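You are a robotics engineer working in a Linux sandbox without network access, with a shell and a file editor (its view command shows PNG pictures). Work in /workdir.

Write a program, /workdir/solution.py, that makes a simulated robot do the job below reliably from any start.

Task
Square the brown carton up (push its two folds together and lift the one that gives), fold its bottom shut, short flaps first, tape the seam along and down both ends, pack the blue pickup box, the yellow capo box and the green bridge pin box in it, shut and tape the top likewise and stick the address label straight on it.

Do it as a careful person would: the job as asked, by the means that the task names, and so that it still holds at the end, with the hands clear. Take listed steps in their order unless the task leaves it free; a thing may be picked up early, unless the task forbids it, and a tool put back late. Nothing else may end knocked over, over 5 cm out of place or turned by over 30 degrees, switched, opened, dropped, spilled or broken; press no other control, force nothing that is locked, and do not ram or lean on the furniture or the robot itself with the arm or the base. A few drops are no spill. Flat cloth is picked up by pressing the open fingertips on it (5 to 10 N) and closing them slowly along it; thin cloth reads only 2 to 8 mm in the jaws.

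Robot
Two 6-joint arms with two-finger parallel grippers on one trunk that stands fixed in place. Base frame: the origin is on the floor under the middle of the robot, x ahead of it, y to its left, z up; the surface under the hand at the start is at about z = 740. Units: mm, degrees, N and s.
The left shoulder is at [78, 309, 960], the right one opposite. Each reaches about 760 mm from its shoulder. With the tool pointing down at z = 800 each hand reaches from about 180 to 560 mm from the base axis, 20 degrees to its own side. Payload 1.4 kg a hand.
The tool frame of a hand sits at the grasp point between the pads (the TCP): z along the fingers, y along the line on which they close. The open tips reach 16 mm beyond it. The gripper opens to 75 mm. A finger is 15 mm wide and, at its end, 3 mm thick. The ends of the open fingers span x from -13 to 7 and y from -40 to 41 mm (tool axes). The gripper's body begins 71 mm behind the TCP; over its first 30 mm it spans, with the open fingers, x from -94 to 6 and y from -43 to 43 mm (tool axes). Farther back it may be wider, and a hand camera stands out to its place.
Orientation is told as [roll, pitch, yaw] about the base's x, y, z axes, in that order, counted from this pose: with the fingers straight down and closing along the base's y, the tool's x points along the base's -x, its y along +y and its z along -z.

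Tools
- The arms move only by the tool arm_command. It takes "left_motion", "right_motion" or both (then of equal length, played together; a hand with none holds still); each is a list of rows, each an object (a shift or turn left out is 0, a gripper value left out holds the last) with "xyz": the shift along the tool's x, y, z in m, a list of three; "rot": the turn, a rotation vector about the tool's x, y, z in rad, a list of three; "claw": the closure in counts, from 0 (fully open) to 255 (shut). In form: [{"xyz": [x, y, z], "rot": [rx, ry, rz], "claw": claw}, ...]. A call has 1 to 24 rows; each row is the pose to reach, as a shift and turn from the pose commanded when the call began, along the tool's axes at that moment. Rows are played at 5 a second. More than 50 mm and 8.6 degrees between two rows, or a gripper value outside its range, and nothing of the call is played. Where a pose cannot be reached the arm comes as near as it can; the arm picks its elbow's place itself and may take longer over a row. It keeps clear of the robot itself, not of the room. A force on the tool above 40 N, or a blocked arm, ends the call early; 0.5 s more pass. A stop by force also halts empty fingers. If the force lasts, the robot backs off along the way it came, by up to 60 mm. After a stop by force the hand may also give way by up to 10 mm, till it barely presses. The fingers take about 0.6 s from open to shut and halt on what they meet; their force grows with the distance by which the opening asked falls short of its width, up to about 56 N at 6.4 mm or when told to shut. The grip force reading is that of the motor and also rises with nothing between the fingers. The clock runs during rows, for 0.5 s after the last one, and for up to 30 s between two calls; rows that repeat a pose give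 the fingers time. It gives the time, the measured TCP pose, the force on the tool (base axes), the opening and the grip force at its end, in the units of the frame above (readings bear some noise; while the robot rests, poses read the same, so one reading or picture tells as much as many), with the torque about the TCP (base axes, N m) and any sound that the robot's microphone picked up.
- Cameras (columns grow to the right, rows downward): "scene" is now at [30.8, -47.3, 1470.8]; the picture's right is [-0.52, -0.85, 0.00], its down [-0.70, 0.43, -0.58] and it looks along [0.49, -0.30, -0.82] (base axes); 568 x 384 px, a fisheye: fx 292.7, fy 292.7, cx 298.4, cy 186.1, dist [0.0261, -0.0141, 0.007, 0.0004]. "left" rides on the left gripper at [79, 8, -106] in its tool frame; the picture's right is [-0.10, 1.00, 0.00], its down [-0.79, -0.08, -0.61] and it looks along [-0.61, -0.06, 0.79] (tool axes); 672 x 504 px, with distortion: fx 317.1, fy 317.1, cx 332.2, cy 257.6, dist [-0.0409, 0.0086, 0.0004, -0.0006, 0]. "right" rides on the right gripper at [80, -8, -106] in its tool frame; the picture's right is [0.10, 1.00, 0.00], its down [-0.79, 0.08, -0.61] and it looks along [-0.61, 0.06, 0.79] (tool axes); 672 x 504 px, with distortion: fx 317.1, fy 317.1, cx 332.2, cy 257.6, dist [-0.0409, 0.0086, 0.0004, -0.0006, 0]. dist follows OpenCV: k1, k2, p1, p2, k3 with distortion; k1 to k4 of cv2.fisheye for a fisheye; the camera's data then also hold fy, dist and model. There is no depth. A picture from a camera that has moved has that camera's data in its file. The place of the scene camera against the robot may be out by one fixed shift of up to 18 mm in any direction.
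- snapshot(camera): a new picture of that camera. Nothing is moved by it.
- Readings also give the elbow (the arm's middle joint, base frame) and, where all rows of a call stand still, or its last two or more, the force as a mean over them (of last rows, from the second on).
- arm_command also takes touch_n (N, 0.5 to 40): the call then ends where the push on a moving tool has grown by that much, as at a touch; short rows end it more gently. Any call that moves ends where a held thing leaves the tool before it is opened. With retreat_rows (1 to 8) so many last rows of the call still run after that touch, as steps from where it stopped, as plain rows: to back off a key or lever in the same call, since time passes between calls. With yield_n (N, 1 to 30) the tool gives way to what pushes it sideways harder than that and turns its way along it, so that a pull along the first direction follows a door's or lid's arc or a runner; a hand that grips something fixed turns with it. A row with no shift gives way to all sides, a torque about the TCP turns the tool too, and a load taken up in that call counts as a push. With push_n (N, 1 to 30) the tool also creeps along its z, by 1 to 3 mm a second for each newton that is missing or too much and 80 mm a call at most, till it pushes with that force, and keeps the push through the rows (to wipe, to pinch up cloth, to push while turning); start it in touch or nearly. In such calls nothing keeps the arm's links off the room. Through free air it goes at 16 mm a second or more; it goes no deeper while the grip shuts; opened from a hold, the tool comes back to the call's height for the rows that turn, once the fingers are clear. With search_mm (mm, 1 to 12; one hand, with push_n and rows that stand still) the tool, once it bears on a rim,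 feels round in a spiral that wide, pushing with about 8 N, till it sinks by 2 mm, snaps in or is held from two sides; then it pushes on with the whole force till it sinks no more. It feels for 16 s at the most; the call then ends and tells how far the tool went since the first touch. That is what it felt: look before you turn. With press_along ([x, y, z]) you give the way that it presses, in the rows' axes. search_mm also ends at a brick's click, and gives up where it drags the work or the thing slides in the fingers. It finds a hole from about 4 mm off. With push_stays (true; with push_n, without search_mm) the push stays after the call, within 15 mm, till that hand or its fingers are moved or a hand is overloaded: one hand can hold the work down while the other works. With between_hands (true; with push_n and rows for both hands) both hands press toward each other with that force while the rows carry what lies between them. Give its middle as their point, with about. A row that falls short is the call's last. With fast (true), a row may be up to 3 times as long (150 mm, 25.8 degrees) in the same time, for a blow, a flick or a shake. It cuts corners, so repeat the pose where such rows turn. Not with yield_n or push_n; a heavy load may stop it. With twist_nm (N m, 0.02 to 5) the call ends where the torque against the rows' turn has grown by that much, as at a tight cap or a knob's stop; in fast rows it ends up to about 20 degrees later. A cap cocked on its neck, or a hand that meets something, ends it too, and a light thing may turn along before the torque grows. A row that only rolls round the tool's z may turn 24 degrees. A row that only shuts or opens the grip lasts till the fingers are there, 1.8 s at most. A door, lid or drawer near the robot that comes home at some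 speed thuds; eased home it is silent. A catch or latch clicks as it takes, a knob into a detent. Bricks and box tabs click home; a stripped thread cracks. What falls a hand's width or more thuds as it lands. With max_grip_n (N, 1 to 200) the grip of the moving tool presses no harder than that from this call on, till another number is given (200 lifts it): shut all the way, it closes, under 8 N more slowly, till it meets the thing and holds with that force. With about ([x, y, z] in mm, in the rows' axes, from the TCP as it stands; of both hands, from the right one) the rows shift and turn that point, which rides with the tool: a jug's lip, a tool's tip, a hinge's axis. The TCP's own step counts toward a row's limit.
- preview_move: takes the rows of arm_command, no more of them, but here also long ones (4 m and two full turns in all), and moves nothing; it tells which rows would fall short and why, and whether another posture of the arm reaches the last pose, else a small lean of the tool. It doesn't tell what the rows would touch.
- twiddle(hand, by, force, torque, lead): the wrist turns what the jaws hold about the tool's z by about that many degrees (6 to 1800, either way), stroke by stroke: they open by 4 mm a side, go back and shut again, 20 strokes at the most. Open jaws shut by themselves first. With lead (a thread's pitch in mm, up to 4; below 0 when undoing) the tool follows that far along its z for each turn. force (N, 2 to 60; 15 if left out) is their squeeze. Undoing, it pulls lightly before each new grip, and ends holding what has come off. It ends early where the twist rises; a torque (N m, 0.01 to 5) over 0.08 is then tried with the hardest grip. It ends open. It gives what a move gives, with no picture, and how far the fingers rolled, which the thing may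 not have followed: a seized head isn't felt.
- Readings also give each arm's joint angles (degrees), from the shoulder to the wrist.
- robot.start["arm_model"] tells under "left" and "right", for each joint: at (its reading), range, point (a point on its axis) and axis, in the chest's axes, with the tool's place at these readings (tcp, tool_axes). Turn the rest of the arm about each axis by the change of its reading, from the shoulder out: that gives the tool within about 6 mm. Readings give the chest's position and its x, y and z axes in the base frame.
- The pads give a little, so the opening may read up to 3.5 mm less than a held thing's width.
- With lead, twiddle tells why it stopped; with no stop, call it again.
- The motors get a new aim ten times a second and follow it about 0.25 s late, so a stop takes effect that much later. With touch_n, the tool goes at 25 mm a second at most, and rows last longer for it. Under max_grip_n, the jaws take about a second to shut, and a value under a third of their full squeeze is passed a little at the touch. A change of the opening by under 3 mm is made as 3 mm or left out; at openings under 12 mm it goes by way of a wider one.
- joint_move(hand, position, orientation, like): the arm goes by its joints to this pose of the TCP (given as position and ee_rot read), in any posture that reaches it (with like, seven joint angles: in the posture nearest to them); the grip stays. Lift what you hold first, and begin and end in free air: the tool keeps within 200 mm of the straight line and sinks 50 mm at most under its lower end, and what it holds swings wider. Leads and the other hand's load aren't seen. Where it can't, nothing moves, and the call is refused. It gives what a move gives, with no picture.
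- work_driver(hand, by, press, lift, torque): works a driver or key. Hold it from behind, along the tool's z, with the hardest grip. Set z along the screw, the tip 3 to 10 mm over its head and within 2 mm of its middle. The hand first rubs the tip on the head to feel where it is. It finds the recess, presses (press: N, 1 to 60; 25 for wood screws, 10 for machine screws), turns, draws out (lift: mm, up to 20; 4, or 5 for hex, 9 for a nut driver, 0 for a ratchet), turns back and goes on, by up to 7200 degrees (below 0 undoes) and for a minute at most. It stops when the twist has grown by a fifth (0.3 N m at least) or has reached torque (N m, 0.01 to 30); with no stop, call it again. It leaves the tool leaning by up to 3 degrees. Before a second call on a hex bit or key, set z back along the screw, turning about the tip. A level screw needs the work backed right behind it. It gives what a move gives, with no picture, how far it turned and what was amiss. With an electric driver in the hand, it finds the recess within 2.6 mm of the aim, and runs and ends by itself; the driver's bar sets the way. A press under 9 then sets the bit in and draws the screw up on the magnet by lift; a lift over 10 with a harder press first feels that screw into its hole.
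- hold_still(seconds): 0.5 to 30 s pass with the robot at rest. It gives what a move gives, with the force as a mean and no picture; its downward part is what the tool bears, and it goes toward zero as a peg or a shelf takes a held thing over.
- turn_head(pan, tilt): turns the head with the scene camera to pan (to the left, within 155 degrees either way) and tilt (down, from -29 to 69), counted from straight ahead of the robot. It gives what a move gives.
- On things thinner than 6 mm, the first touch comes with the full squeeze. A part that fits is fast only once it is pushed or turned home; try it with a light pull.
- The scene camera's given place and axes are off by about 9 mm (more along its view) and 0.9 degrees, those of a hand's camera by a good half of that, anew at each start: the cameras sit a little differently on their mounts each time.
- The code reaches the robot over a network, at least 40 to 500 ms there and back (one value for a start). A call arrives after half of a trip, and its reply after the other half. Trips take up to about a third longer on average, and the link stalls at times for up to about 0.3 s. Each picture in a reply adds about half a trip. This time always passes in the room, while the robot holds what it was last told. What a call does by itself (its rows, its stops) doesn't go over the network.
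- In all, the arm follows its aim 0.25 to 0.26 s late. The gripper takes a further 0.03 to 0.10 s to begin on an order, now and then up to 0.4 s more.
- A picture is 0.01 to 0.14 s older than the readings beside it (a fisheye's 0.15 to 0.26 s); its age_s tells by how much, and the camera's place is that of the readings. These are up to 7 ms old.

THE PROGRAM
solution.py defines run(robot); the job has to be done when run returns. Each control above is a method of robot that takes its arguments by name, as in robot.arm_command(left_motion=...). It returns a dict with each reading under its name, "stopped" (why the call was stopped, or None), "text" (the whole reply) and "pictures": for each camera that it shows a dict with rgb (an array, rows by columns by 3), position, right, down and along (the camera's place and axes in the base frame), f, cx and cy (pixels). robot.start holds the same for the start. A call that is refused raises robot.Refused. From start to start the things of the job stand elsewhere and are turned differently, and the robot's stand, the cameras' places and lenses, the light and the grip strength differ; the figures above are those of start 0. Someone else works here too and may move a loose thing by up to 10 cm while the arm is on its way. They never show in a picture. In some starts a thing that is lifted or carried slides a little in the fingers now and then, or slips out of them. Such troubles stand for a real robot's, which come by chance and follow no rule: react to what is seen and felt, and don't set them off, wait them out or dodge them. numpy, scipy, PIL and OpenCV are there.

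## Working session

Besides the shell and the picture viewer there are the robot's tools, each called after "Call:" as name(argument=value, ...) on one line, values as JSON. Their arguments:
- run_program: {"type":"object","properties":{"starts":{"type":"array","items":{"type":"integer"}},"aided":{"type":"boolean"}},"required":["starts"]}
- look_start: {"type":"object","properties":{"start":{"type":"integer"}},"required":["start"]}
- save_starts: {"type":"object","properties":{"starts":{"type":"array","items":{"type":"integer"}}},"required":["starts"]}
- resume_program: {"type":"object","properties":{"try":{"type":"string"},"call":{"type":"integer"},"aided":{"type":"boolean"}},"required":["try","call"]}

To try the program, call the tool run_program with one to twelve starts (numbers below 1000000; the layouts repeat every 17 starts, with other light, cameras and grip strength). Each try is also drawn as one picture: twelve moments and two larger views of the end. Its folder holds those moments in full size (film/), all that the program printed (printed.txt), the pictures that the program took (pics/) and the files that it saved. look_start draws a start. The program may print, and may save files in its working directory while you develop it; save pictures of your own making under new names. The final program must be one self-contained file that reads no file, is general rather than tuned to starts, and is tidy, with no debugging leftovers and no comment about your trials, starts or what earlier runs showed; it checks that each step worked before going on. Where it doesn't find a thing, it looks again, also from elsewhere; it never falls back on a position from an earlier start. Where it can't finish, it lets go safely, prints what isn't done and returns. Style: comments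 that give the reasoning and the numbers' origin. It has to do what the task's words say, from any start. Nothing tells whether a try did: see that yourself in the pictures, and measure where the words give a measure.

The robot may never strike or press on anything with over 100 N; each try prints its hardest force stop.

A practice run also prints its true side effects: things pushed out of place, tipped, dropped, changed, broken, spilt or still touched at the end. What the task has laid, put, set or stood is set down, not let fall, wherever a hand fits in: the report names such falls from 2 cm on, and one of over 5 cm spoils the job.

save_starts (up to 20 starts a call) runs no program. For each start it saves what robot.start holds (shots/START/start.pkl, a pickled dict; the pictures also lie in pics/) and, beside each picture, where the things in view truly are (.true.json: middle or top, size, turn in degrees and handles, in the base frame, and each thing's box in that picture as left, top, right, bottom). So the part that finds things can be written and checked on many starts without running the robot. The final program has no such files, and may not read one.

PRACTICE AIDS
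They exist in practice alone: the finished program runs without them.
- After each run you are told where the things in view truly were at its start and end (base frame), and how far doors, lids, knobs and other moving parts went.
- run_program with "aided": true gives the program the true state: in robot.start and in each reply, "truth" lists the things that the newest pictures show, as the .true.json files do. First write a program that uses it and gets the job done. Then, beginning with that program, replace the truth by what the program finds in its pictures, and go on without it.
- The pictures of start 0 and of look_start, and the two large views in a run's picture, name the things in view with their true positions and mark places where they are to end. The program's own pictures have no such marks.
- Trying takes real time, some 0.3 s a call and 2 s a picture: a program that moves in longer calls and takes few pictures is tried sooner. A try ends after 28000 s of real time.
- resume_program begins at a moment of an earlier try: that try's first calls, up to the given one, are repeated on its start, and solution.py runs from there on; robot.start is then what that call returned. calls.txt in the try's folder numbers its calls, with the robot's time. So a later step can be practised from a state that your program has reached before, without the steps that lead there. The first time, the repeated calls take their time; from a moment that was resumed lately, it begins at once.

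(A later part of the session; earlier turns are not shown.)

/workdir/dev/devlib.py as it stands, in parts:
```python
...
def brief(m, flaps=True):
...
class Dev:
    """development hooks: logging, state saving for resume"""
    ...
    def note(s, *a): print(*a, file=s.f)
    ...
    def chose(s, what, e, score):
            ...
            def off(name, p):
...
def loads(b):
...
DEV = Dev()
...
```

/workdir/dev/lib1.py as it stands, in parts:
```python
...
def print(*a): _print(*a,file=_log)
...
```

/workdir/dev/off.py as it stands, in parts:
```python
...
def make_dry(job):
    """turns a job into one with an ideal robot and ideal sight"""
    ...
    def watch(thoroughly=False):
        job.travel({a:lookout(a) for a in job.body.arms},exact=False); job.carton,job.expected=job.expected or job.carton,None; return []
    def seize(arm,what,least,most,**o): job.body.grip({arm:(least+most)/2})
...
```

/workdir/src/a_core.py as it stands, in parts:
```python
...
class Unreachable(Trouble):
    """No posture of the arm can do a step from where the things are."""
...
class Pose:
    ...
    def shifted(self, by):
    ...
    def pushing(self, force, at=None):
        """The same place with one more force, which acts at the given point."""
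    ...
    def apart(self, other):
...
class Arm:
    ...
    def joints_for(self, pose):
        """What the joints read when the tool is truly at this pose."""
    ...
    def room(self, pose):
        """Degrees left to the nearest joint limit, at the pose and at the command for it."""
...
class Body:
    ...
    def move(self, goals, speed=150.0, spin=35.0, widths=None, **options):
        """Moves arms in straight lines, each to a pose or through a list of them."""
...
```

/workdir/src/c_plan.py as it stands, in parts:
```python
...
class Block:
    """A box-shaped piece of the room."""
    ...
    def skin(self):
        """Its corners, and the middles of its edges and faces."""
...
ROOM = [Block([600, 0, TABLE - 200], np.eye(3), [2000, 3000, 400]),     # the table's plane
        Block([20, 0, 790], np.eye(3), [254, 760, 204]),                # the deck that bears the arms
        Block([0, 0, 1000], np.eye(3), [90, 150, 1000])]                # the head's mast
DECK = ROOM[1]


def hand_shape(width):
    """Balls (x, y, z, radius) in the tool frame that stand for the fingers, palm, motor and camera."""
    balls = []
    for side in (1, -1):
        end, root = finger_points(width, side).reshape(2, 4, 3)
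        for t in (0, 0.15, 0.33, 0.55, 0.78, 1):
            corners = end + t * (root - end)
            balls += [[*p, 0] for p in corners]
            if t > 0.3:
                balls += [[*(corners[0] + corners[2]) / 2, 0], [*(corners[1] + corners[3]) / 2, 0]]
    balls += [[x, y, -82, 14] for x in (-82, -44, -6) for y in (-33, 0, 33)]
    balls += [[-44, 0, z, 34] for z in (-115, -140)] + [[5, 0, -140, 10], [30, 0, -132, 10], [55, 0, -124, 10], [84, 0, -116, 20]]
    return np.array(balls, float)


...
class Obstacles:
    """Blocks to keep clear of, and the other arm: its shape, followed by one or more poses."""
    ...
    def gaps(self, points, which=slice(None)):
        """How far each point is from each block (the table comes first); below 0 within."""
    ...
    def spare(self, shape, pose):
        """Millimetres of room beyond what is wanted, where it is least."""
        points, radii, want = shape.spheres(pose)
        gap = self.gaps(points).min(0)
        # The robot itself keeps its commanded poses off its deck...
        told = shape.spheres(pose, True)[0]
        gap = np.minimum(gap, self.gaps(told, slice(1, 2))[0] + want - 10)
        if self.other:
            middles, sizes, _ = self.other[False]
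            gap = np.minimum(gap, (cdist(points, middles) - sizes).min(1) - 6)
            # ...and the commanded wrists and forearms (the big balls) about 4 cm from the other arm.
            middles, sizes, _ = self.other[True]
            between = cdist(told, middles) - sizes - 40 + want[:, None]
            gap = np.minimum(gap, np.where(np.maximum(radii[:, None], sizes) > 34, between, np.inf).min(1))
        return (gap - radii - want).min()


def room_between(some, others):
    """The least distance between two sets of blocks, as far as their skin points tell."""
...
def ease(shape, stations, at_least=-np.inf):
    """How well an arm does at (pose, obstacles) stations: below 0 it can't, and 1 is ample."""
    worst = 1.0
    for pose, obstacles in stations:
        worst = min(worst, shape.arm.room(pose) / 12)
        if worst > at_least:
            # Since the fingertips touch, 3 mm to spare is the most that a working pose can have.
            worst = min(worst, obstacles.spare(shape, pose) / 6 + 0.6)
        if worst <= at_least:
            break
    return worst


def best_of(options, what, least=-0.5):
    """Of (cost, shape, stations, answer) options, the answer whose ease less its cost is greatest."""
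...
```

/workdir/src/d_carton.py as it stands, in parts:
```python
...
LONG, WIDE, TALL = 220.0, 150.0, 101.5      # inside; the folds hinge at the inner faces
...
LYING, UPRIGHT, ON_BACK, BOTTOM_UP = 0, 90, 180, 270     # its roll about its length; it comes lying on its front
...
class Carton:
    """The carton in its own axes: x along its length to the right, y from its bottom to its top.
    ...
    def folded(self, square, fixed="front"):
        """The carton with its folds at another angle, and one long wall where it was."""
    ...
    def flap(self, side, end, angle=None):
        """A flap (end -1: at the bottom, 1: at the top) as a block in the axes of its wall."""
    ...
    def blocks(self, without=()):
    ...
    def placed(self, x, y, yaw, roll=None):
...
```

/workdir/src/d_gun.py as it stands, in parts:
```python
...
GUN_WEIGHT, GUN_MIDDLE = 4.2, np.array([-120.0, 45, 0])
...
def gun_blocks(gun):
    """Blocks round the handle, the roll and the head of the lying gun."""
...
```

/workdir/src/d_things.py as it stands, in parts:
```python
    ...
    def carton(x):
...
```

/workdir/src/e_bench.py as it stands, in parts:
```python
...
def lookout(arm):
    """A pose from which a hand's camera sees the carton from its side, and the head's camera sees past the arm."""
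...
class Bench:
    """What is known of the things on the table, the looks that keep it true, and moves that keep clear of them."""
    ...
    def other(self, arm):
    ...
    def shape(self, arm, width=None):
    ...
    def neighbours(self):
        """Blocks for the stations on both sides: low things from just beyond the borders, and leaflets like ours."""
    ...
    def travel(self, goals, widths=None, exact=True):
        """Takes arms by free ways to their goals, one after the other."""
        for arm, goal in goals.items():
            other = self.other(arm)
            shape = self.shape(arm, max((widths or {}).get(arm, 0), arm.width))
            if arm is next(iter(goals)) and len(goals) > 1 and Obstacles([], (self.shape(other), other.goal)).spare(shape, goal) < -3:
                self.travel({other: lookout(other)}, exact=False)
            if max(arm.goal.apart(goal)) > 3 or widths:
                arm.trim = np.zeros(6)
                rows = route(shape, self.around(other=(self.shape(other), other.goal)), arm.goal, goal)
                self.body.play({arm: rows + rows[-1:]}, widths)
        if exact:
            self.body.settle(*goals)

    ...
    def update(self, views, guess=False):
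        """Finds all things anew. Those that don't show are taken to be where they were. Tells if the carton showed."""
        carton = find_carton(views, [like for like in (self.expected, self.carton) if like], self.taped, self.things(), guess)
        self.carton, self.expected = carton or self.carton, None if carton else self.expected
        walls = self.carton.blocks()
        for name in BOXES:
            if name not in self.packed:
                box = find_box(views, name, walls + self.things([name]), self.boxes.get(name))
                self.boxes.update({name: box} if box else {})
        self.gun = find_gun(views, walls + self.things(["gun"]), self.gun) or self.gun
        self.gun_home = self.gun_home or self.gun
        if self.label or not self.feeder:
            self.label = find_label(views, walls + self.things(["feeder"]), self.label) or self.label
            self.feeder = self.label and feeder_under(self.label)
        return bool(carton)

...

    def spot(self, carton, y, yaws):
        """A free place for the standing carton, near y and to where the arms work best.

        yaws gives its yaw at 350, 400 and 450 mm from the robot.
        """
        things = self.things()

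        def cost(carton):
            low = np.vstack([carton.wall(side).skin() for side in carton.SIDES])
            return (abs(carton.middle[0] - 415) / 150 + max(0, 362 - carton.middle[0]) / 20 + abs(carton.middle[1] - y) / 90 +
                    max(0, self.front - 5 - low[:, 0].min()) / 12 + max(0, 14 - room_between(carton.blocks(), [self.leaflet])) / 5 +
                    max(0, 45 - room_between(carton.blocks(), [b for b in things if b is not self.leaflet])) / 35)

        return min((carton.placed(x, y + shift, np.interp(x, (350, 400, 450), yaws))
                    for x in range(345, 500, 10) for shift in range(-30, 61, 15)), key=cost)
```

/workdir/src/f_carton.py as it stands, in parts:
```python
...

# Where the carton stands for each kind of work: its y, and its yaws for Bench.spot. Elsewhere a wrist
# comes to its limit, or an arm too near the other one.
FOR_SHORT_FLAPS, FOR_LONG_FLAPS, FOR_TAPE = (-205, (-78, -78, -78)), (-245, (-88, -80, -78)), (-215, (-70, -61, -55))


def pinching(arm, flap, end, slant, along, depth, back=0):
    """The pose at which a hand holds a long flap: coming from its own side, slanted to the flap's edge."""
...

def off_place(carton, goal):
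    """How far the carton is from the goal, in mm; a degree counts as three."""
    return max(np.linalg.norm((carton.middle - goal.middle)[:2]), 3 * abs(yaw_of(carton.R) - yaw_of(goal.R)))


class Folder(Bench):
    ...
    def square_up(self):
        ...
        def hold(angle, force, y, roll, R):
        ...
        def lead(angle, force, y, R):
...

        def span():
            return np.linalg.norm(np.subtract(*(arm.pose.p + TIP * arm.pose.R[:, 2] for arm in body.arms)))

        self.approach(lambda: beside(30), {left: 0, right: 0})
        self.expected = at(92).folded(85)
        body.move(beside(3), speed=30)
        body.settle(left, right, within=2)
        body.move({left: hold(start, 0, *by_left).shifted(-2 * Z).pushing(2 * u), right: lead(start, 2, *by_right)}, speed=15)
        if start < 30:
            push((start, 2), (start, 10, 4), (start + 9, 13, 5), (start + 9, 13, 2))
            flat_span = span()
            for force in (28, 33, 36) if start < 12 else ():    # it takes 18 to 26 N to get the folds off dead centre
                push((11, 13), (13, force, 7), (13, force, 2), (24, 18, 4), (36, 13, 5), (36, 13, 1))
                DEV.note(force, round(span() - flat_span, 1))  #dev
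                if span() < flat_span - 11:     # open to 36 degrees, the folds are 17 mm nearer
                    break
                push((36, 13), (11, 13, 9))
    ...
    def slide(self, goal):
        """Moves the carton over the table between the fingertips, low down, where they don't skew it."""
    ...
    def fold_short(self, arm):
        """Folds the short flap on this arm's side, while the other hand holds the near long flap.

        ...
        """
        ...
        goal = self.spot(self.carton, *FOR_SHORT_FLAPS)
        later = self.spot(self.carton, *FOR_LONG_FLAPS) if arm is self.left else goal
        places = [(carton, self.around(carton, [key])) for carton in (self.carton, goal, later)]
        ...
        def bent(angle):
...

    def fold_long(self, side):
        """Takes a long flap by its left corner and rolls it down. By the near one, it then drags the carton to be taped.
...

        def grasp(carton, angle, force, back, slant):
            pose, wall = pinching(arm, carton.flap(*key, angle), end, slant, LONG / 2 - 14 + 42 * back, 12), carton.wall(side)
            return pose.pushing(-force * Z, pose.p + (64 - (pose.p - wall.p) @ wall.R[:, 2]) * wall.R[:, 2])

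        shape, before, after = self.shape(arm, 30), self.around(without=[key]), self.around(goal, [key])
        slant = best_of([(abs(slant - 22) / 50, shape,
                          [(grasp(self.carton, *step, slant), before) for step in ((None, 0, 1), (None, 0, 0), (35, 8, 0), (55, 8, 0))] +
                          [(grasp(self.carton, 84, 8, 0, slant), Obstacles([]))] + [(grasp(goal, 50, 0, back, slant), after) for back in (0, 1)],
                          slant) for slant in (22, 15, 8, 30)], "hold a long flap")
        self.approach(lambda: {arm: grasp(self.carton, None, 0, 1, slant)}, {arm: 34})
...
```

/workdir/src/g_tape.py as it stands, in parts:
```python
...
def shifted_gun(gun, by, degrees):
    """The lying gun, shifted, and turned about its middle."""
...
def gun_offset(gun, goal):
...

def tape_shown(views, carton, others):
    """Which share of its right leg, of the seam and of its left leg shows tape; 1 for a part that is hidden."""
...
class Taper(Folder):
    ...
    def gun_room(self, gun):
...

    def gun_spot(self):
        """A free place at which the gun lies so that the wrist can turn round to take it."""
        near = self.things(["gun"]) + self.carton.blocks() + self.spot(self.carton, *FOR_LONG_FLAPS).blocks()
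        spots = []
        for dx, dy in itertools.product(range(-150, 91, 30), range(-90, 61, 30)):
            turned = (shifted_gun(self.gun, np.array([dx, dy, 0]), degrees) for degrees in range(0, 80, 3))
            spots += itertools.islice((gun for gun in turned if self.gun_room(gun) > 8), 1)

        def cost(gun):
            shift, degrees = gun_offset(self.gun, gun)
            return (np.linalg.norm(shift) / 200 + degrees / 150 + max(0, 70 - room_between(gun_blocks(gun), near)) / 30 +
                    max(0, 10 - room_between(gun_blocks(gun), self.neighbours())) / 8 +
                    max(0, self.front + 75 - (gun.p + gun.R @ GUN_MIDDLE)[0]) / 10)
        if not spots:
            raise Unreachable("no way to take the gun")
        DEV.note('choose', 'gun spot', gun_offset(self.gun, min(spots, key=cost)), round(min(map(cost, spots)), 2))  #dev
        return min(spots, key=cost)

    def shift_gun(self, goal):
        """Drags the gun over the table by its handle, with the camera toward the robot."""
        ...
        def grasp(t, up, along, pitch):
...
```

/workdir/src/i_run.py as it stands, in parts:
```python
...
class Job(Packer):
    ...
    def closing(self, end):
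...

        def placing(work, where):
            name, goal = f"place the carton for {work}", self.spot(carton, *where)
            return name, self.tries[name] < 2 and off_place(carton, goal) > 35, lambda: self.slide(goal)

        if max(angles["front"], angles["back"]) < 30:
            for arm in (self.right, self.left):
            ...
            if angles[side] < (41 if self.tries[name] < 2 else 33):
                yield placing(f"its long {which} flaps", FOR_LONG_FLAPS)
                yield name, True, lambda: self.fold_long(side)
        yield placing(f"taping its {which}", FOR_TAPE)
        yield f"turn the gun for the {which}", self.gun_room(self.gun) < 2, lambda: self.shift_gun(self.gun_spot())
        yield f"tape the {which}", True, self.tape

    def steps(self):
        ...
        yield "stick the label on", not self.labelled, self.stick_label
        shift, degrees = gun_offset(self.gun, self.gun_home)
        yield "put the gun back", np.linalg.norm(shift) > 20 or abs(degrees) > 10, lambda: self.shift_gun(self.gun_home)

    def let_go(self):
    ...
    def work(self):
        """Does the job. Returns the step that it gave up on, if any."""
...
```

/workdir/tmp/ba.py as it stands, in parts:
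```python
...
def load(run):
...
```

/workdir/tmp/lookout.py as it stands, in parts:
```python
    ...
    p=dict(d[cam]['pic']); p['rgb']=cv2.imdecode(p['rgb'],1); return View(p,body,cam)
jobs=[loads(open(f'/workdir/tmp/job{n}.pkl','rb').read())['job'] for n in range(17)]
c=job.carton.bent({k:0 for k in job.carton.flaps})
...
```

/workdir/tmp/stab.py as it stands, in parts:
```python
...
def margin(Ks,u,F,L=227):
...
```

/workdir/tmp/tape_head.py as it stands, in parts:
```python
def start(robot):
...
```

Call:
run_program(starts=[0], aided=true)

```text
start 0: the program ran to its end; ended at 15 s after 72 calls; force stops 0; side effects: none; picture: runs/090_start0/film.png
truly, at the start (base frame, mm): brown carton middle [316.0, -141.0, 742.0], turned -73.0 degrees; blue pickup box middle [301.0, 97.0, 758.0], turned 33.0 degrees; brown carton inside top [274.0, -154.0, 818.0], turned -73.0 degrees; yellow capo box middle [437.0, 114.0, 754.0], turned 108.0 degrees; green bridge pin box middle [465.0, 1.0, 753.0], turned -165.0 degrees; address label middle [571.0, 99.0, 815.0], turned -75.0 degrees; knurled brass nut middle [256.0, 350.0, 756.0], turned -90.0 degrees; chrome dome knob middle [310.0, 360.0, 749.0], turned -90.0 degrees; brown carton left wall middle [306.0, -107.0, 748.0], turned to 2.0 degrees (shut 90.0, open 0.0); brown carton left bottom flap middle [225.0, -132.0, 748.0], turned to 0.0 degrees (shut 90.0, open 0.0); brown carton front bottom flap middle [232.0, -167.0, 742.0], turned to 0.0 degrees (shut 90.0, open 0.0); new potentiometer middle [363.0, 367.0, 758.0], turned -90.0 degrees; knurled brass nut middle [256.0, 300.0, 756.0], turned -90.0 degrees; chrome dome knob middle [310.0, 300.0, 749.0], turned -90.0 degrees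; brown carton back wall middle [361.0, -284.0, 751.0], turned to 178.0 degrees (shut 90.0, open 0.0); brown carton left top flap middle [387.0, -82.0, 748.0], turned to 0.0 degrees (shut 90.0, open 0.0)
truly, at the end (base frame, mm): blue pickup box middle [301.0, 97.0, 758.0], turned 33.0 degrees; brown carton inside top [274.0, -154.0, 818.0], turned -73.0 degrees; yellow capo box middle [437.0, 114.0, 754.0], turned 108.0 degrees; green bridge pin box middle [465.0, 1.0, 753.0], turned -165.0 degrees; address label middle [571.0, 99.0, 815.0], turned -75.0 degrees; brown carton left top flap middle [387.0, -82.0, 748.0], turned to 0.0 degrees (shut 90.0, open 0.0); brown carton left wall middle [306.0, -107.0, 748.0], turned to 2.0 degrees (shut 90.0, open 0.0); new potentiometer middle [363.0, 231.0, 758.0], turned -90.0 degrees; brown carton front top flap middle [401.0, -114.0, 742.0], turned to 0.0 degrees (shut 90.0, open 0.0); chrome dome knob middle [310.0, 240.0, 749.0], turned -90.0 degrees; cream coil cover middle [422.0, 230.0, 749.0], turned -90.0 degrees; knurled brass nut middle [256.0, 250.0, 756.0], turned -90.0 degrees; brown carton left bottom flap middle [225.0, -132.0, 748.0], turned to 0.0 degrees (shut 90.0, open 0.0); cream coil cover middle [480.0, 230.0, 749.0], turned -90.0 degrees; brown carton front bottom flap middle [232.0, -167.0, 742.0], turned to 0.0 degrees (shut 90.0, open 0.0); chrome dome knob middle [310.0, 300.0, 749.0], turned -90.0 degrees
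truly, parts that move: brown carton left wall turns from 90 (shut) to 0 (open) degrees: 2 at the start, 2 to 2 on the way, 2 at the end; brown carton left bottom flap turns from 90 (shut) to 0 (open) degrees: 0 at the start, 0 to 0 on the way, 0 at the end; brown carton front bottom flap turns from 90 (shut) to 0 (open) degrees: 0 at the start, 0 to 0 on the way, 0 at the end; brown carton back wall turns from 90 (shut) to 0 (open) degrees: 178 at the start, 178 to 178 on the way, 178 at the end; brown carton left top flap turns from 90 (shut) to 0 (open) degrees: 0 at the start, 0 to 0 on the way, 0 at the end; brown carton front top flap turns from 90 (shut) to 0 (open) degrees: 0 at the start, 0 to 0 on the way, 0 at the end
```

```bash
cd /workdir; sort -k5,5n -k4,4n runs/090*/log.txt | sed "s/robot's body//" | paste - - - | column -t -s$'\t'
```

```text
bash: column: command not found
```

```bash
cd /workdir; sed "s/robot's body//" runs/090*/log.txt | sort -k3,3n -k2,2n | paste - - - -
```

```text
ok -25 -1 [142 -65 880]	ok -24 -1 [143 210 881]	ok -23 -1 [144 109 884]	ok -23 -1 [144 211 885]
ok -23 -1 [144 49 883]	ok -22 -1 [145 -6 885]	ok -22 -1 [145 139 879]	2  -17 -1 [104 -49 895]
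2  -10 -1 [157 178 877]	2  -9 -1 [158 148 876]	2  -5 -1 [162 187 876]	2  -5 -1 [162 228 872]
2  -5 -1 [162 98 880]	2  -4 -1 [163 222 778]	2  1 -1 [168 217 869]	2  1 -1 [168 224 870]
2  2 -1 [169 22 877]	2  2 -1 [169 5 871]	2  3 -1 [170 84 867]	2  5 -1 [172 -34 868]
2  8 -1 [175 161 873]	2  8 -1 [175 80 823]	2  9 -1 [176 136 861]	2  9 -1 [176 182 866]
2  9 -1 [176 228 857]	2  9 -1 [176 58 840]	2  9 -1 [176 59 869]	2  9 -1 [176 62 866]
2  10 -1 [177 109 782]	2  10 -1 [177 284 846]	2  10 -1 [177 91 816]	2  12 -1 [179 -7 842]
2  12 -1 [179 209 863]	2  12 -1 [179 27 832]	2  12 -1 [179 36 791]	2  13 -1 [180 115 865]
2  13 -1 [180 118 864]	2  13 -1 [180 126 848]	2  13 -1 [180 191 831]	2  13 -1 [180 207 873]
2  13 -1 [180 213 839]	2  13 -1 [180 257 827]	2  13 -1 [180 64 857]	2  14 -1 [181 -103 807]
2  14 -1 [181 36 820]	2  15 -1 [182 122 824]	2  15 -1 [182 146 804]	2  15 -1 [182 9 799]
2  15 -1 [182 95 824]	2  16 -1 [183 -22 863]	2  16 -1 [183 -52 843]	2  16 -1 [183 120 801]
2  16 -1 [183 131 805]	2  16 -1 [183 150 852]	2  16 -1 [183 173 844]	2  16 -1 [183 200 834]
2  16 -1 [183 3 839]	2  16 -1 [183 43 864]	2  17 -1 [184 -137 820]	2  17 -1 [184 129 807]
2  17 -1 [184 76 816]	2  17 -1 [184 8 845]	2  18 -1 [185 10 826]	2  18 -1 [185 203 833]
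2  18 -1 [185 40 861]	2  19 -1 [186 -101 838]	2  20 -1 [187 110 855]	2  20 -1 [187 5 843]
2  21 -1 [188 -149 853]	2  22 -1 [189 36 844]		
```

```bash
cd /workdir; python3 - <<'E'
p='/workdir/src/c_plan.py'; s=open(p).read()
s=s.replace("""        gap = np.minimum(gap, self.gaps(told, slice(1, 2))[0] + want - 10)""","""        gap = np.minimum(gap, self.gaps(told, slice(1, 2))[0] + want - np.where(radii == LENS, 28, 12))""")
s=s.replace("# The robot itself keeps its commanded poses off its deck...","# The robot itself keeps its commanded poses off its deck, the camera by a wider margin...")
s=s.replace("[84, 0, -116, 20]]","[84, 0, -116, LENS]]").replace("DECK = ROOM[1]\n","DECK = ROOM[1]\nLENS = 20       # the radius of a hand's camera\n")
s=s.replace("""        worst = min(worst, shape.arm.room(pose) / 12)
""","""        room = shape.arm.room(pose)
        worst = min(worst, room / 12, room / 2)
""")
open(p,'w').write(s)
p='/workdir/src/f_carton.py'; s=open(p).read()
s=s.replace("""        body.move({left: hold(start, 0, *by_left).shifted(-2 * Z).pushing(2 * u), right: lead(start, 2, *by_right)}, speed=15)
""","""        # The left fingers are planted on the table first, lest they pass over the thin fold.
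        body.move({left: hold(start, 0, *by_left).shifted(-6 * u - 2 * Z).pushing(-5 * Z)}, speed=15)
        body.move({right: lead(start, 2, *by_right)}, speed=15)
""")
open(p,'w').write(s)
E
cat > tmp/fmap.py <<'E'
# feasibility maps on an empty table: fmap.py step roll
from off import *
DEV.note=lambda *a:None; DEV.step=lambda *a:None
raw=open('/workdir/tmp/job11.pkl','rb').read()
def trial(step,roll,x,y,yaw):
    job=make_dry(loads(raw)['job']); job.boxes={}; job.feeder=None; job.leaflet.p=job.leaflet.p+[600,0,0]; job.gun=None; job.border=500; job.neighbours=lambda:[]
    for a in job.body.arms: a.offset=np.zeros(6); a.shift=np.zeros(3); a.goal=lookout(a); a.q=a.joints_for(a.goal); a.told=a.goal
    c=job.carton.folded(88); job.taped=set() if roll==BOTTOM_UP else {-1}
    if roll==UPRIGHT: c=c.bent({(s,-1):90 for s in c.SIDES})
    c=c.placed(x,y,yaw,roll); e=c.upper_end
    job.spot=lambda carton,*a:carton
    def travel(goals,widths=None,exact=True):
        for a,g in goals.items(): a.goal=g; a.q=a.joints_for(g); a.told=g
    job.travel=travel; es=[]
    DEV.chose=lambda what,e,s:es.append(e)
    def play(paths,widths=None,**o):
        for a,p in paths.items(): es.append(min(a.room(q) for q in p[::2])/6); a.goal=p[-1]; a.q=a.joints_for(a.goal)
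    job.body.play=play
    try:
        if step=='R': job.carton=c; job.fold_short(job.right)
        if step=='L': job.carton=c.bent({('right',e):76}); job.fold_short(job.left)
        c=c.bent({('right',e):90,('left',e):90})
        if step=='long': job.carton=c; job.fold_long(c.far_side); job.fold_long(c.near_side)
    except Trouble: return -1
    return min(es)
step,roll=sys.argv[1],int(sys.argv[2]); ys=range(-280,-90,30) 
print(step,roll,'y:',list(ys))
for yaw in (-105,-95,-85,-75,-65):
    print(yaw,' | '.join(f'x{x} '+''.join((lambda e:'.' if e<=-.5 else '-' if e<0 else str(min(9,int(e*10))))(trial(step,roll,x,y,yaw)) for y in ys) for x in (350,380,410,440,470)),flush=True)
E
export OMP_NUM_THREADS=1 OPENBLAS_NUM_THREADS=1; (for a in "L 270" "long 270" "R 90"; do dev/py tmp/fmap.py $a; done > tmp/s0.txt 2>&1 & for a in "R 270" "L 90" "long 90"; do dev/py tmp/fmap.py $a; done > tmp/s1.txt 2>&1; wait); cat tmp/s0.txt tmp/s1.txt
```

```text
L 270 y: [-280, -250, -220, -190, -160, -130, -100]
-105 x350 ..02244 | x380 ...0224 | x410 ....022 | x440 .....-- | x470 ......-
-95 x350 ..22244 | x380 ..02224 | x410 ...0221 | x440 ....022 | x470 .....--
-85 x350 .11.222 | x380 ..1-222 | x410 ...1224 | x440 ....222 | x470 ....-12
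-75 x350 .....22 | x380 ....-.2 | x410 ...-0-2 | x440 ...1111 | x470 ....100
-65 x350 ....... | x380 ....... | x410 ....... | x440 ....... | x470 .......
long 270 y: [-280, -250, -220, -190, -160, -130, -100]
-105 x350 997530. | x380 98641-. | x410 .4530.. | x440 ....... | x470 .......
-95 x350 9983-.. | x380 99983-. | x410 9989850 | x440 9999752 | x470 .399641
-85 x350 995-... | x380 9985-.. | x410 99984-. | x440 9999850 | x470 9999997
-75 x350 862-... | x380 9974-.. | x410 99951-. | x440 999951- | x470 9999952
-65 x350 ....... | x380 0--.... | x410 99953-. | x440 999851. | x470 9999850
R 90 y: [-280, -250, -220, -190, -160, -130, -100]
-105 x350 9999999 | x380 9999999 | x410 9999999 | x440 9999999 | x470 1999999
-95 x350 9999999 | x380 9999999 | x410 9999999 | x440 9999999 | x470 7999999
-85 x350 9999999 | x380 9999999 | x410 9999999 | x440 6999999 | x470 3579999
-75 x350 3899999 | x380 4899999 | x410 4799999 | x440 3256899 | x470 3333345
-65 x350 0059999 | x380 -049999 | x410 -035678 | x440 --23332 | x470 ..33333
R 270 y: [-280, -250, -220, -190, -160, -130, -100]
-105 x350 6789999 | x380 6899999 | x410 6899999 | x440 3399999 | x470 0339999
-95 x350 6568999 | x380 6578999 | x410 6467999 | x440 5656899 | x470 3564554
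-85 x350 5466789 | x380 5465689 | x410 5556568 | x440 4555645 | x470 2345466
-75 x350 5555657 | x380 4554665 | x410 3455466 | x440 0234554 | x470 .000--.
-65 x350 .055556 | x380 ..45554 | x410 ..23455 | x440 ..0012- | x470 ..-000-
L 90 y: [-280, -250, -220, -190, -160, -130, -100]
-105 x350 .-99999 | x380 .-29999 | x410 ..-3999 | x440 ...-099 | x470 ....-04
-95 x350 -399999 | x380 .-99999 | x410 ..-9999 | x440 ...0999 | x470 ....-79
-85 x350 .359999 | x380 .379999 | x410 ..39999 | x440 ..-4999 | x470 ...-399
-75 x350 ...3399 | x380 ..-3499 | x410 ..-5599 | x440 ...5599 | x470 ...4799
-65 x350 .....39 | x380 .....38 | x410 .....33 | x440 .....33 | x470 ....-35
long 90 y: [-280, -250, -220, -190, -160, -130, -100]
-105 x350 33--... | x380 333-0-. | x410 .3331.. | x440 ..12-.. | x470 .......
-95 x350 3-..... | x380 33-.... | x410 332--.. | x440 3333--- | x470 .333312
-85 x350 3...... | x380 3-..... | x410 33-.... | x440 333-... | x470 3333--.
-75 x350 -...... | x380 3-..... | x410 33-.... | x440 331-... | x470 3330-..
-65 x350 ....... | x380 ....... | x410 33..... | x440 333.... | x470 3330-..
```

```bash
cd /workdir; sed -i 's/slant) for slant in (22, 15, 8, 30)\]/slant) for slant in (22, 15, 8, 0, -8, 30)]/' src/f_carton.py; cat >> tmp/fmap.py <<'E'
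if len(sys.argv)>3:
    for x,y,yaw in ((410,-250,-90),(380,-250,-90),(410,-220,-90)):
        ch=Dev.chose; 
        import types
        job_note=[]; DEV.note=lambda *a:print('   ',*a)
        src=open(__file__).read().split('def trial')[1].split('step,roll=sys')[0].replace("DEV.chose=lambda what,e,s:es.append(e)","DEV.chose=lambda what,e,s:(es.append(e),Dev.chose(DEV,what,min(e,.29),s))")
        exec('def trial'+src); print(x,y,yaw,trial(step,roll,x,y,yaw))
E
dev/py tmp/fmap.py long 90 v; python3 -c "
import pickle;d=pickle.load(open('/workdir/shots/0/start.pkl','rb'));print([j['range'] for j in d['arm_model']['left']['joints']] if 'joints' in d['arm_model']['left'] else d['arm_model']['left'])" | cut -c1-600
```

```text
long 90 y: [-280, -250, -220, -190, -160, -130, -100]
-105 x350 84---.. | x380 984-0-. | x410 999630. | x440 ..652-. | x470 ...30..
-95 x350 5-..... | x380 83--... | x410 972-0.. | x440 9983--- | x470 9999614
-85 x350 3...... | x380 6-..... | x410 95-.... | x440 983--.. | x470 9984---
-75 x350 -...... | x380 4-..... | x410 84-.... | x440 971-... | x470 9960-..
-65 x350 ....... | x380 -...... | x410 53..... | x440 833.... | x470 9830-..
    choose hold a long flap 0.29 22 station 4/7 room 8 q[50 58 115 -80 72 -85] gap 52 to 0 [600 0 540] by [7 -48 -62 0]
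    choose hold a long flap 0.29 0 station 0/7 room 12 q[42 36 129 -76 42 0] gap 50 to 0 [600 0 540] by [84 0 -116 20]
410 -250 -90 0.6311819449747548
    choose hold a long flap 0.29 22 station 4/7 room 4 q[54 57 120 -84 75 -85] gap 52 to 0 [600 0 540] by [7 -48 -62 0]
    choose hold a long flap 0.29 0 station 0/7 room 9 q[46 34 135 -79 46 0] gap 50 to 0 [600 0 540] by [84 0 -116 20]
380 -250 -90 0.09112702071735157
    choose hold a long flap 0.26 22 station 4/7 room 3 q[47 57 121 -85 69 -85] gap 52 to 0 [600 0 540] by [7 -48 -62 0]
    choose hold a long flap 0.29 0 station 0/7 room 9 q[39 34 134 -79 39 0] gap 50 to 0 [600 0 540] by [84 0 -116 20]
410 -220 -90 -0.041655677965351856
{'at': [-26.4, 5.63, 0.0, 92.41, 81.68, 90.58, -25.93], 'range': [[-148.0, 173.0], [-88.0, 118.0], [0.0, 0.0], [2.0, 175.0], [-88.0, 88.0], [2.0, 178.0], [-118.0, 118.0]], 'point': [[60.0, 300.0, -40.9], [77.9, 308.9, 0.0], [77.9, 308.9, 0.0], [101.1, 320.4, 262.7], [325.9, 432.0, 287.9], [361.6, 449.7, 214.1], [326.2, 432.6, 178.6]], 'axis': [[0.0, 0.0, -1.0], [-0.4447, 0.8957, 0.0], [0.0, 0.0, 0.0], [-0.4447, 0.8957, 0.0], [-0.4447, 0.8957, 0.0], [0.8957, 0.4447, 0.0049], [0.0001, -0.0113, 0.9999]], 'slides': [False, False, False, False, False, False, False], 'tcp': [282.2, 433.7, 47.6], 'to
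```

```bash
cd /workdir; python3 - <<'E'
p='/workdir/src/e_bench.py'; s=open(p).read()
a=s.index("    def spot(self"); 
s=s[:a]+'''    def spot(self, carton, ys, yaws, hardship=lambda carton: 0, without=()):
        """A free place for the standing carton, near to where the arms work best.

        ys and yaws give that place at 350, 410 and 470 mm from the robot.
        """
        things, places = self.things(["leaflet", *without]), []
        for x, shift, twist in itertools.product(range(345, 500, 12), range(-45, 61, 15), (0, -8, 8)):
            y, yaw = (np.interp(x, (350, 410, 470), values) for values in (ys, yaws))
            places.append((abs(x - 415) / 150 + max(0, 362 - x) / 20 + abs(shift) / 70 + abs(twist) / 20, x, y + shift, yaw + twist))
        best = (np.inf, None)
        for cost, *place in sorted(places):
            if cost < best[0]:
                there = carton.placed(*place)
                cost += max(0, self.front - 5 - min(there.wall(side).skin()[:, 0].min() for side in there.SIDES)) / 12
            if cost < best[0]:
                cost += max(0, 14 - room_between(there.blocks(), [self.leaflet])) / 5 + max(0, 40 - room_between(there.blocks(), things)) / 35
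            if cost < best[0]:
                best = min(best, (cost + hardship(there), there), key=lambda found: found[0])
        DEV.note('dry spot', round(best[0], 2), brief(best[1], False))  #dev
        return best[1]
'''
s=s.replace('''            if arm is next(iter(goals)) and len(goals) > 1 and Obstacles([], (self.shape(other), other.goal)).spare(shape, goal) < -3:
                self.travel({other: lookout(other)}, exact=False)
''','''            for refuge, idle in ((lookout, other in list(goals)[1:]), (stowed, max(other.goal.apart(lookout(other))) < 3)):
                if idle and Obstacles([], (self.shape(other), other.goal)).spare(shape, goal) < (-3 if refuge is lookout else 25):
                    self.travel({other: refuge(other)}, exact=False)
''')
s=s.replace("(self.expected, self.carton) if like]","(self.carton, self.expected) if like]")
open(p,'w').write(s)

p='/workdir/src/i_run.py'; s=open(p).read()
s=s.replace("""                step()
""","""                step()
                if self.expected:
                    self.carton, self.expected = self.expected, self.carton
""")
s=s.replace('''        def placing(work, where):
            name, goal = f"place the carton for {work}", self.spot(carton, *where)
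            return name, self.tries[name] < 2 and off_place(carton, goal) > 35, lambda: self.slide(goal)

''','''        def placing(work, goal):
            name = f"place the carton for {work}"
            return name, self.tries[name] < 2 and off_place(carton, goal) > 35, lambda: self.slide(goal)

        name = f"move the gun for the {which}"
        if self.tries[name] < 3:
            goal = self.gun_spot()
            yield name, gun_apart(self.gun, goal) > (20, 35, 50)[self.tries[name]] or self.gun_room(self.gun) < 2, lambda: self.shift_gun(goal)
''')
s=s.replace('''placing(f"its long {which} flaps", FOR_LONG_FLAPS)''','''placing(f"its long {which} flaps", self.spot_for_long_flaps(carton))''')
s=s.replace('''placing(f"taping its {which}", FOR_TAPE)''','''placing(f"taping its {which}", self.spot(carton, *FOR_TAPE))''')
s=s.replace('''        yield f"turn the gun for the {which}", self.gun_room(self.gun) < 2, lambda: self.shift_gun(self.gun_spot())
''','')
s=s.replace('''        shift, degrees = gun_offset(self.gun, self.gun_home)
        yield "put the gun back", np.linalg.norm(shift) > 20 or abs(degrees) > 10, lambda: self.shift_gun(self.gun_home)
''','''        if gun_apart(self.gun, self.gun_home) > 25:
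            goal = self.spot(carton, *FOR_SHORT_FLAPS)
            name = "make room for the gun"
            yield name, self.tries[name] < 2 and room_between(carton.blocks(), gun_blocks(self.gun_home)) < 35, lambda: self.slide(goal)
            yield "put the gun back", True, lambda: self.shift_gun(self.gun_home)
''')
open(p,'w').write(s)

p='/workdir/src/g_tape.py'; s=open(p).read()
s=s.replace('''def tape_shown(''','''def gun_apart(gun, goal):
    """How far the gun is from the goal, in mm; a degree counts as two."""
    shift, degrees = gun_offset(gun, goal)
    return max(np.linalg.norm(shift[:2]), 2 * abs(degrees))


def tape_shown(''')
a=s.index("    def gun_spot"); b=s.index("    def shift_gun")
s=s[:a]+'''    def gun_spot(self):
        """A place for the gun that is out of the carton's way, and at which the wrist can turn round to take it."""
        upright = self.carton.placed(0, 0, 0, UPRIGHT)
        cartons = [self.carton, self.spot_for_long_flaps(upright, ["gun"]), self.spot(upright, *FOR_TAPE, without=["gun"])]
        near, spots = self.things(["gun"]) + [carton.wall(side) for carton in cartons for side in carton.SIDES], []
        for dx, dy in itertools.product(range(-180, 91, 30), range(-150, 61, 30)):
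            turned = (shifted_gun(self.gun, np.array([dx, dy, 0]), degrees) for degrees in range(0, 100, 3))
            spots += itertools.islice((gun for gun in turned if self.gun_room(gun) > (3 if dx == dy == 0 and gun_apart(gun, self.gun) < 1 else 8)), 1)

        def cost(gun):
            return (gun_apart(self.gun, gun) / 300 + max(0, 50 - room_between(gun_blocks(gun), near)) / 30 +
                    max(0, 10 - room_between(gun_blocks(gun), self.neighbours())) / 8 +
                    max(0, self.front + 75 - (gun.p + gun.R @ GUN_MIDDLE)[0]) / 10)
        if not spots:
            raise Unreachable("no way to take the gun")
        DEV.note('dry', 'gun spot', gun_offset(self.gun, min(spots, key=cost)), round(min(map(cost, spots)), 2))  #dev
        return min(spots, key=cost)

'''+s[b:]
open(p,'w').write(s)

p='/workdir/src/f_carton.py'; s=open(p).read()
s=s.replace('''# Where the carton stands for each kind of work: its y, and its yaws for Bench.spot. Elsewhere a wrist
# comes to its limit, or an arm too near the other one.
FOR_SHORT_FLAPS, FOR_LONG_FLAPS, FOR_TAPE = (-205, (-78, -78, -78)), (-245, (-88, -80, -78)), (-215, (-70, -61, -55))
''','''# Where the carton stands for each kind of work: the ys and yaws for Bench.spot. Elsewhere a wrist comes
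# to its limit, or an arm too near the other one.
FOR_SHORT_FLAPS = (-180, -165, -130), (-88, -88, -86)
FOR_LONG_FLAPS = (-260, -240, -210), (-90, -88, -84)
FOR_TAPE = (-215, -215, -215), (-70, -60, -54)
SLANTS = (22, 15, 8, 0, -8)
''')
s=s.replace('''def off_place(''','''def by_corner(arm, carton, side, angle, force, back, slant):
    """The pose at which a hand holds an upper long flap by its corner, and presses down 64 mm inside the wall."""
    end, wall = carton.upper_end, carton.wall(side)
    pose = pinching(arm, carton.flap(side, end, angle), end, slant, LONG / 2 - 14 + 42 * back, 12)
    return pose.pushing(-force * Z, pose.p + (64 - (pose.p - wall.p) @ wall.R[:, 2]) * wall.R[:, 2])


def off_place(''')
a=s.index("    def fold_long")
s=s[:a]+'''    def spot_for_long_flaps(self, carton, without=()):
        shape, bare = self.shape(self.left, 30), Obstacles([])

        def hardship(carton):
            return 1 - min(max(ease(shape, [(by_corner(self.left, carton, side, *step, slant), bare)
                                            for step in ((88, 8, 0), (52, 0, 1), (0, 0, 1))], -1) for slant in SLANTS)
                           for side in ("front", "back"))
        return self.spot(carton, *FOR_LONG_FLAPS, hardship, without)

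'''+s[a:]
s=s.replace('''        def grasp(carton, angle, force, back, slant):
            pose, wall = pinching(arm, carton.flap(*key, angle), end, slant, LONG / 2 - 14 + 42 * back, 12), carton.wall(side)
            return pose.pushing(-force * Z, pose.p + (64 - (pose.p - wall.p) @ wall.R[:, 2]) * wall.R[:, 2])
''','''        def grasp(carton, *how):
            return by_corner(arm, carton, side, *how)
''')
s=s.replace("best_of([(abs(slant - 22) / 50, shape,","best_of([(abs(slant - 22) / 120, shape,").replace("[(grasp(self.carton, 84, 8, 0, slant), Obstacles([]))]","[(grasp(self.carton, 88, 8, 0, slant), Obstacles([]))]").replace("for slant in (22, 15, 8, 0, -8, 30)]","for slant in SLANTS]")
s=s.replace("later = self.spot(self.carton, *FOR_LONG_FLAPS) if","later = self.spot_for_long_flaps(self.carton) if")
open(p,'w').write(s)

p='/workdir/dev/off.py'; s=open(p).read()
s=s.replace("job.carton,job.expected=job.expected or job.carton,None; return []","job.expected=None; return []")
open(p,'w').write(s)
E
cat > tmp/dry.py <<'E'
# dry run of the whole job on layouts; draws tmp/plan{n}.png
from off import *
def draw(im,blocks,col,th=1):
    for b in blocks:
        P=b.skin()[:,:2]; cv2.polylines(im,[cv2.convexHull(np.c_[(400-P[:,1])*.36,(820-P[:,0])*.36].astype(np.int32))],True,col,th,cv2.LINE_AA)
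for n in map(int,sys.argv[1:]):
    job=make_dry(loads(open(f'/workdir/tmp/job{n}.pkl','rb').read())['job'])
    f=open(f'/workdir/tmp/dry{n}.txt','w',buffering=1); DEV.note=lambda *a:print(*a,file=f)
    t0=DEV.t0=time.time(); DEV.states={}; im=np.full((260,430,3),255,np.uint8); cv2.putText(im,str(n),(4,250),0,.7,(0,0,0),2)
    draw(im,job.things()+job.neighbours()[:2]+[Block([job.front+280,job.border-408,0],np.eye(3),[560,816,1])],(0,0,0)); draw(im,job.carton.blocks(),(190,190,190))
    def step(j,name):
        DEV.note(f'== {name} #{j.tries[name]} ({time.time()-t0:.0f} s) {brief(j.carton,False)}')
        col=next((c for k,c in (('fold the left b',(0,160,0)),('fold the back',(255,0,0)),('tape the',(0,0,255)),('stand',(0,160,255))) if name.startswith(k)),None)
        if col: draw(im,[j.carton.wall(s) for s in Carton.SIDES],col)
        if 'tape the' in name: draw(im,gun_blocks(j.gun),(200,0,200))
        if j.tries[name]>2: raise SystemExit
    DEV.step=step
    try: r=job.work()
    except SystemExit: r='stuck'
    except Exception: r='crash'; DEV.note(traceback.format_exc())
    DEV.note('END',r,job.body.robot.rows); print(n,r,round(time.time()-t0),job.body.robot.rows,flush=True); cv2.imwrite(f'/workdir/tmp/plan{n}.png',im)
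E
cat > dev/dryall.sh <<'E'
export OMP_NUM_THREADS=1 OPENBLAS_NUM_THREADS=1; cd /workdir
(timeout 570 dev/py tmp/dry.py 0 1 2 3 4 5 6 7 16 > tmp/d0.txt 2>&1 & timeout 570 dev/py tmp/dry.py 8 9 10 11 12 13 14 15 > tmp/d1.txt 2>&1; wait); cat tmp/d0.txt tmp/d1.txt | grep -v letting | paste -s -d,
for n in $(seq 0 16); do grep -B1 TROUBLE tmp/dry$n.txt | grep -v '^--' | head -2 | sed "s/^/$n: /" | cut -c1-200; done
E
bash dev/dryall.sh; python3 dev/mont.py tmp/m.png 4 1 $(for n in $(seq 0 16); do echo tmp/plan$n.png; done)
```

```text
0 None 23 3561,1 None 25 3558,2 None 26 3721,3 None 29 3844,4 stuck 12 747,5 stuck 6 735,6 None 25 3623,7 stuck 13 1729,16 stuck 11 1673,8 stuck 9 747,9 stuck 2 255,10 stuck 11 1791,11 None 39 3666,12 stuck 10 1678,13 stuck 7 731,14 stuck 7 735,15 stuck 33 3375
4: choose fold a short flap -1.99 [35, 4, 70] station 4/8 room 48 q[48 37 71 37 72 -1] gap 3 to 25 [402 -92 913] by [7 3 16 0] other0 28 other1 -16
4: 0 TROUBLE no way to fold a short flap
5: choose fold a short flap -1.26 [35, 0, 90] station 4/8 room 40 q[45 41 63 46 69 -19] gap 3 to 25 [414 -81 913] by [7 3 16 0] other0 15 other1 -11
5: 0 TROUBLE no way to fold a short flap
7: choose fetch the blue pickup box NONE
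7: 0 TROUBLE no way to fetch the blue pickup box
8: choose fold a short flap -0.52 [35, 8, 90] station 4/8 room 34 q[51 47 54 45 75 -9] gap -6 to 19 [328 -213 954] by [-6 -33 -82 14] other0 11 other1 -6
8: 0 TROUBLE no way to fold a short flap
9: choose slide the carton -2.29 [40, 30, 0] station 5/6 room 60 q[29 54 81 9 64 58] gap -17 to 7 [563 -211 873] by [-82 -33 -82 14]
9: 0 TROUBLE no way to slide the carton
10: choose fetch the yellow capo box NONE
10: 0 TROUBLE no way to fetch the yellow capo box
12: choose fetch the blue pickup box NONE
12: 0 TROUBLE no way to fetch the blue pickup box
13: choose fold a short flap -0.93 [35, 8, 70] station 4/8 room 50 q[49 33 77 34 74 4] gap 1 to 19 [316 -171 954] by [-6 -33 -82 14] other0 24 other1 -9
13: 0 TROUBLE no way to fold a short flap
14: choose fold a short flap -0.74 [35, 4, 90] station 4/8 room 32 q[47 47 52 51 71 -14] gap -1 to 19 [340 -187 954] by [-6 -33 -82 14] other0 13 other1 -8
14: 0 TROUBLE no way to fold a short flap
15: choose take the label -5.48 [12, 1] station 2/5 room -11 q[48 61 79 -10 162 129] gap -10 to 14 [360 -119 792] by [-44 0 -140 34]
15: 0 TROUBLE no way to take the label
16: choose fetch the blue pickup box NONE
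16: 0 TROUBLE no way to fetch the blue pickup box
```

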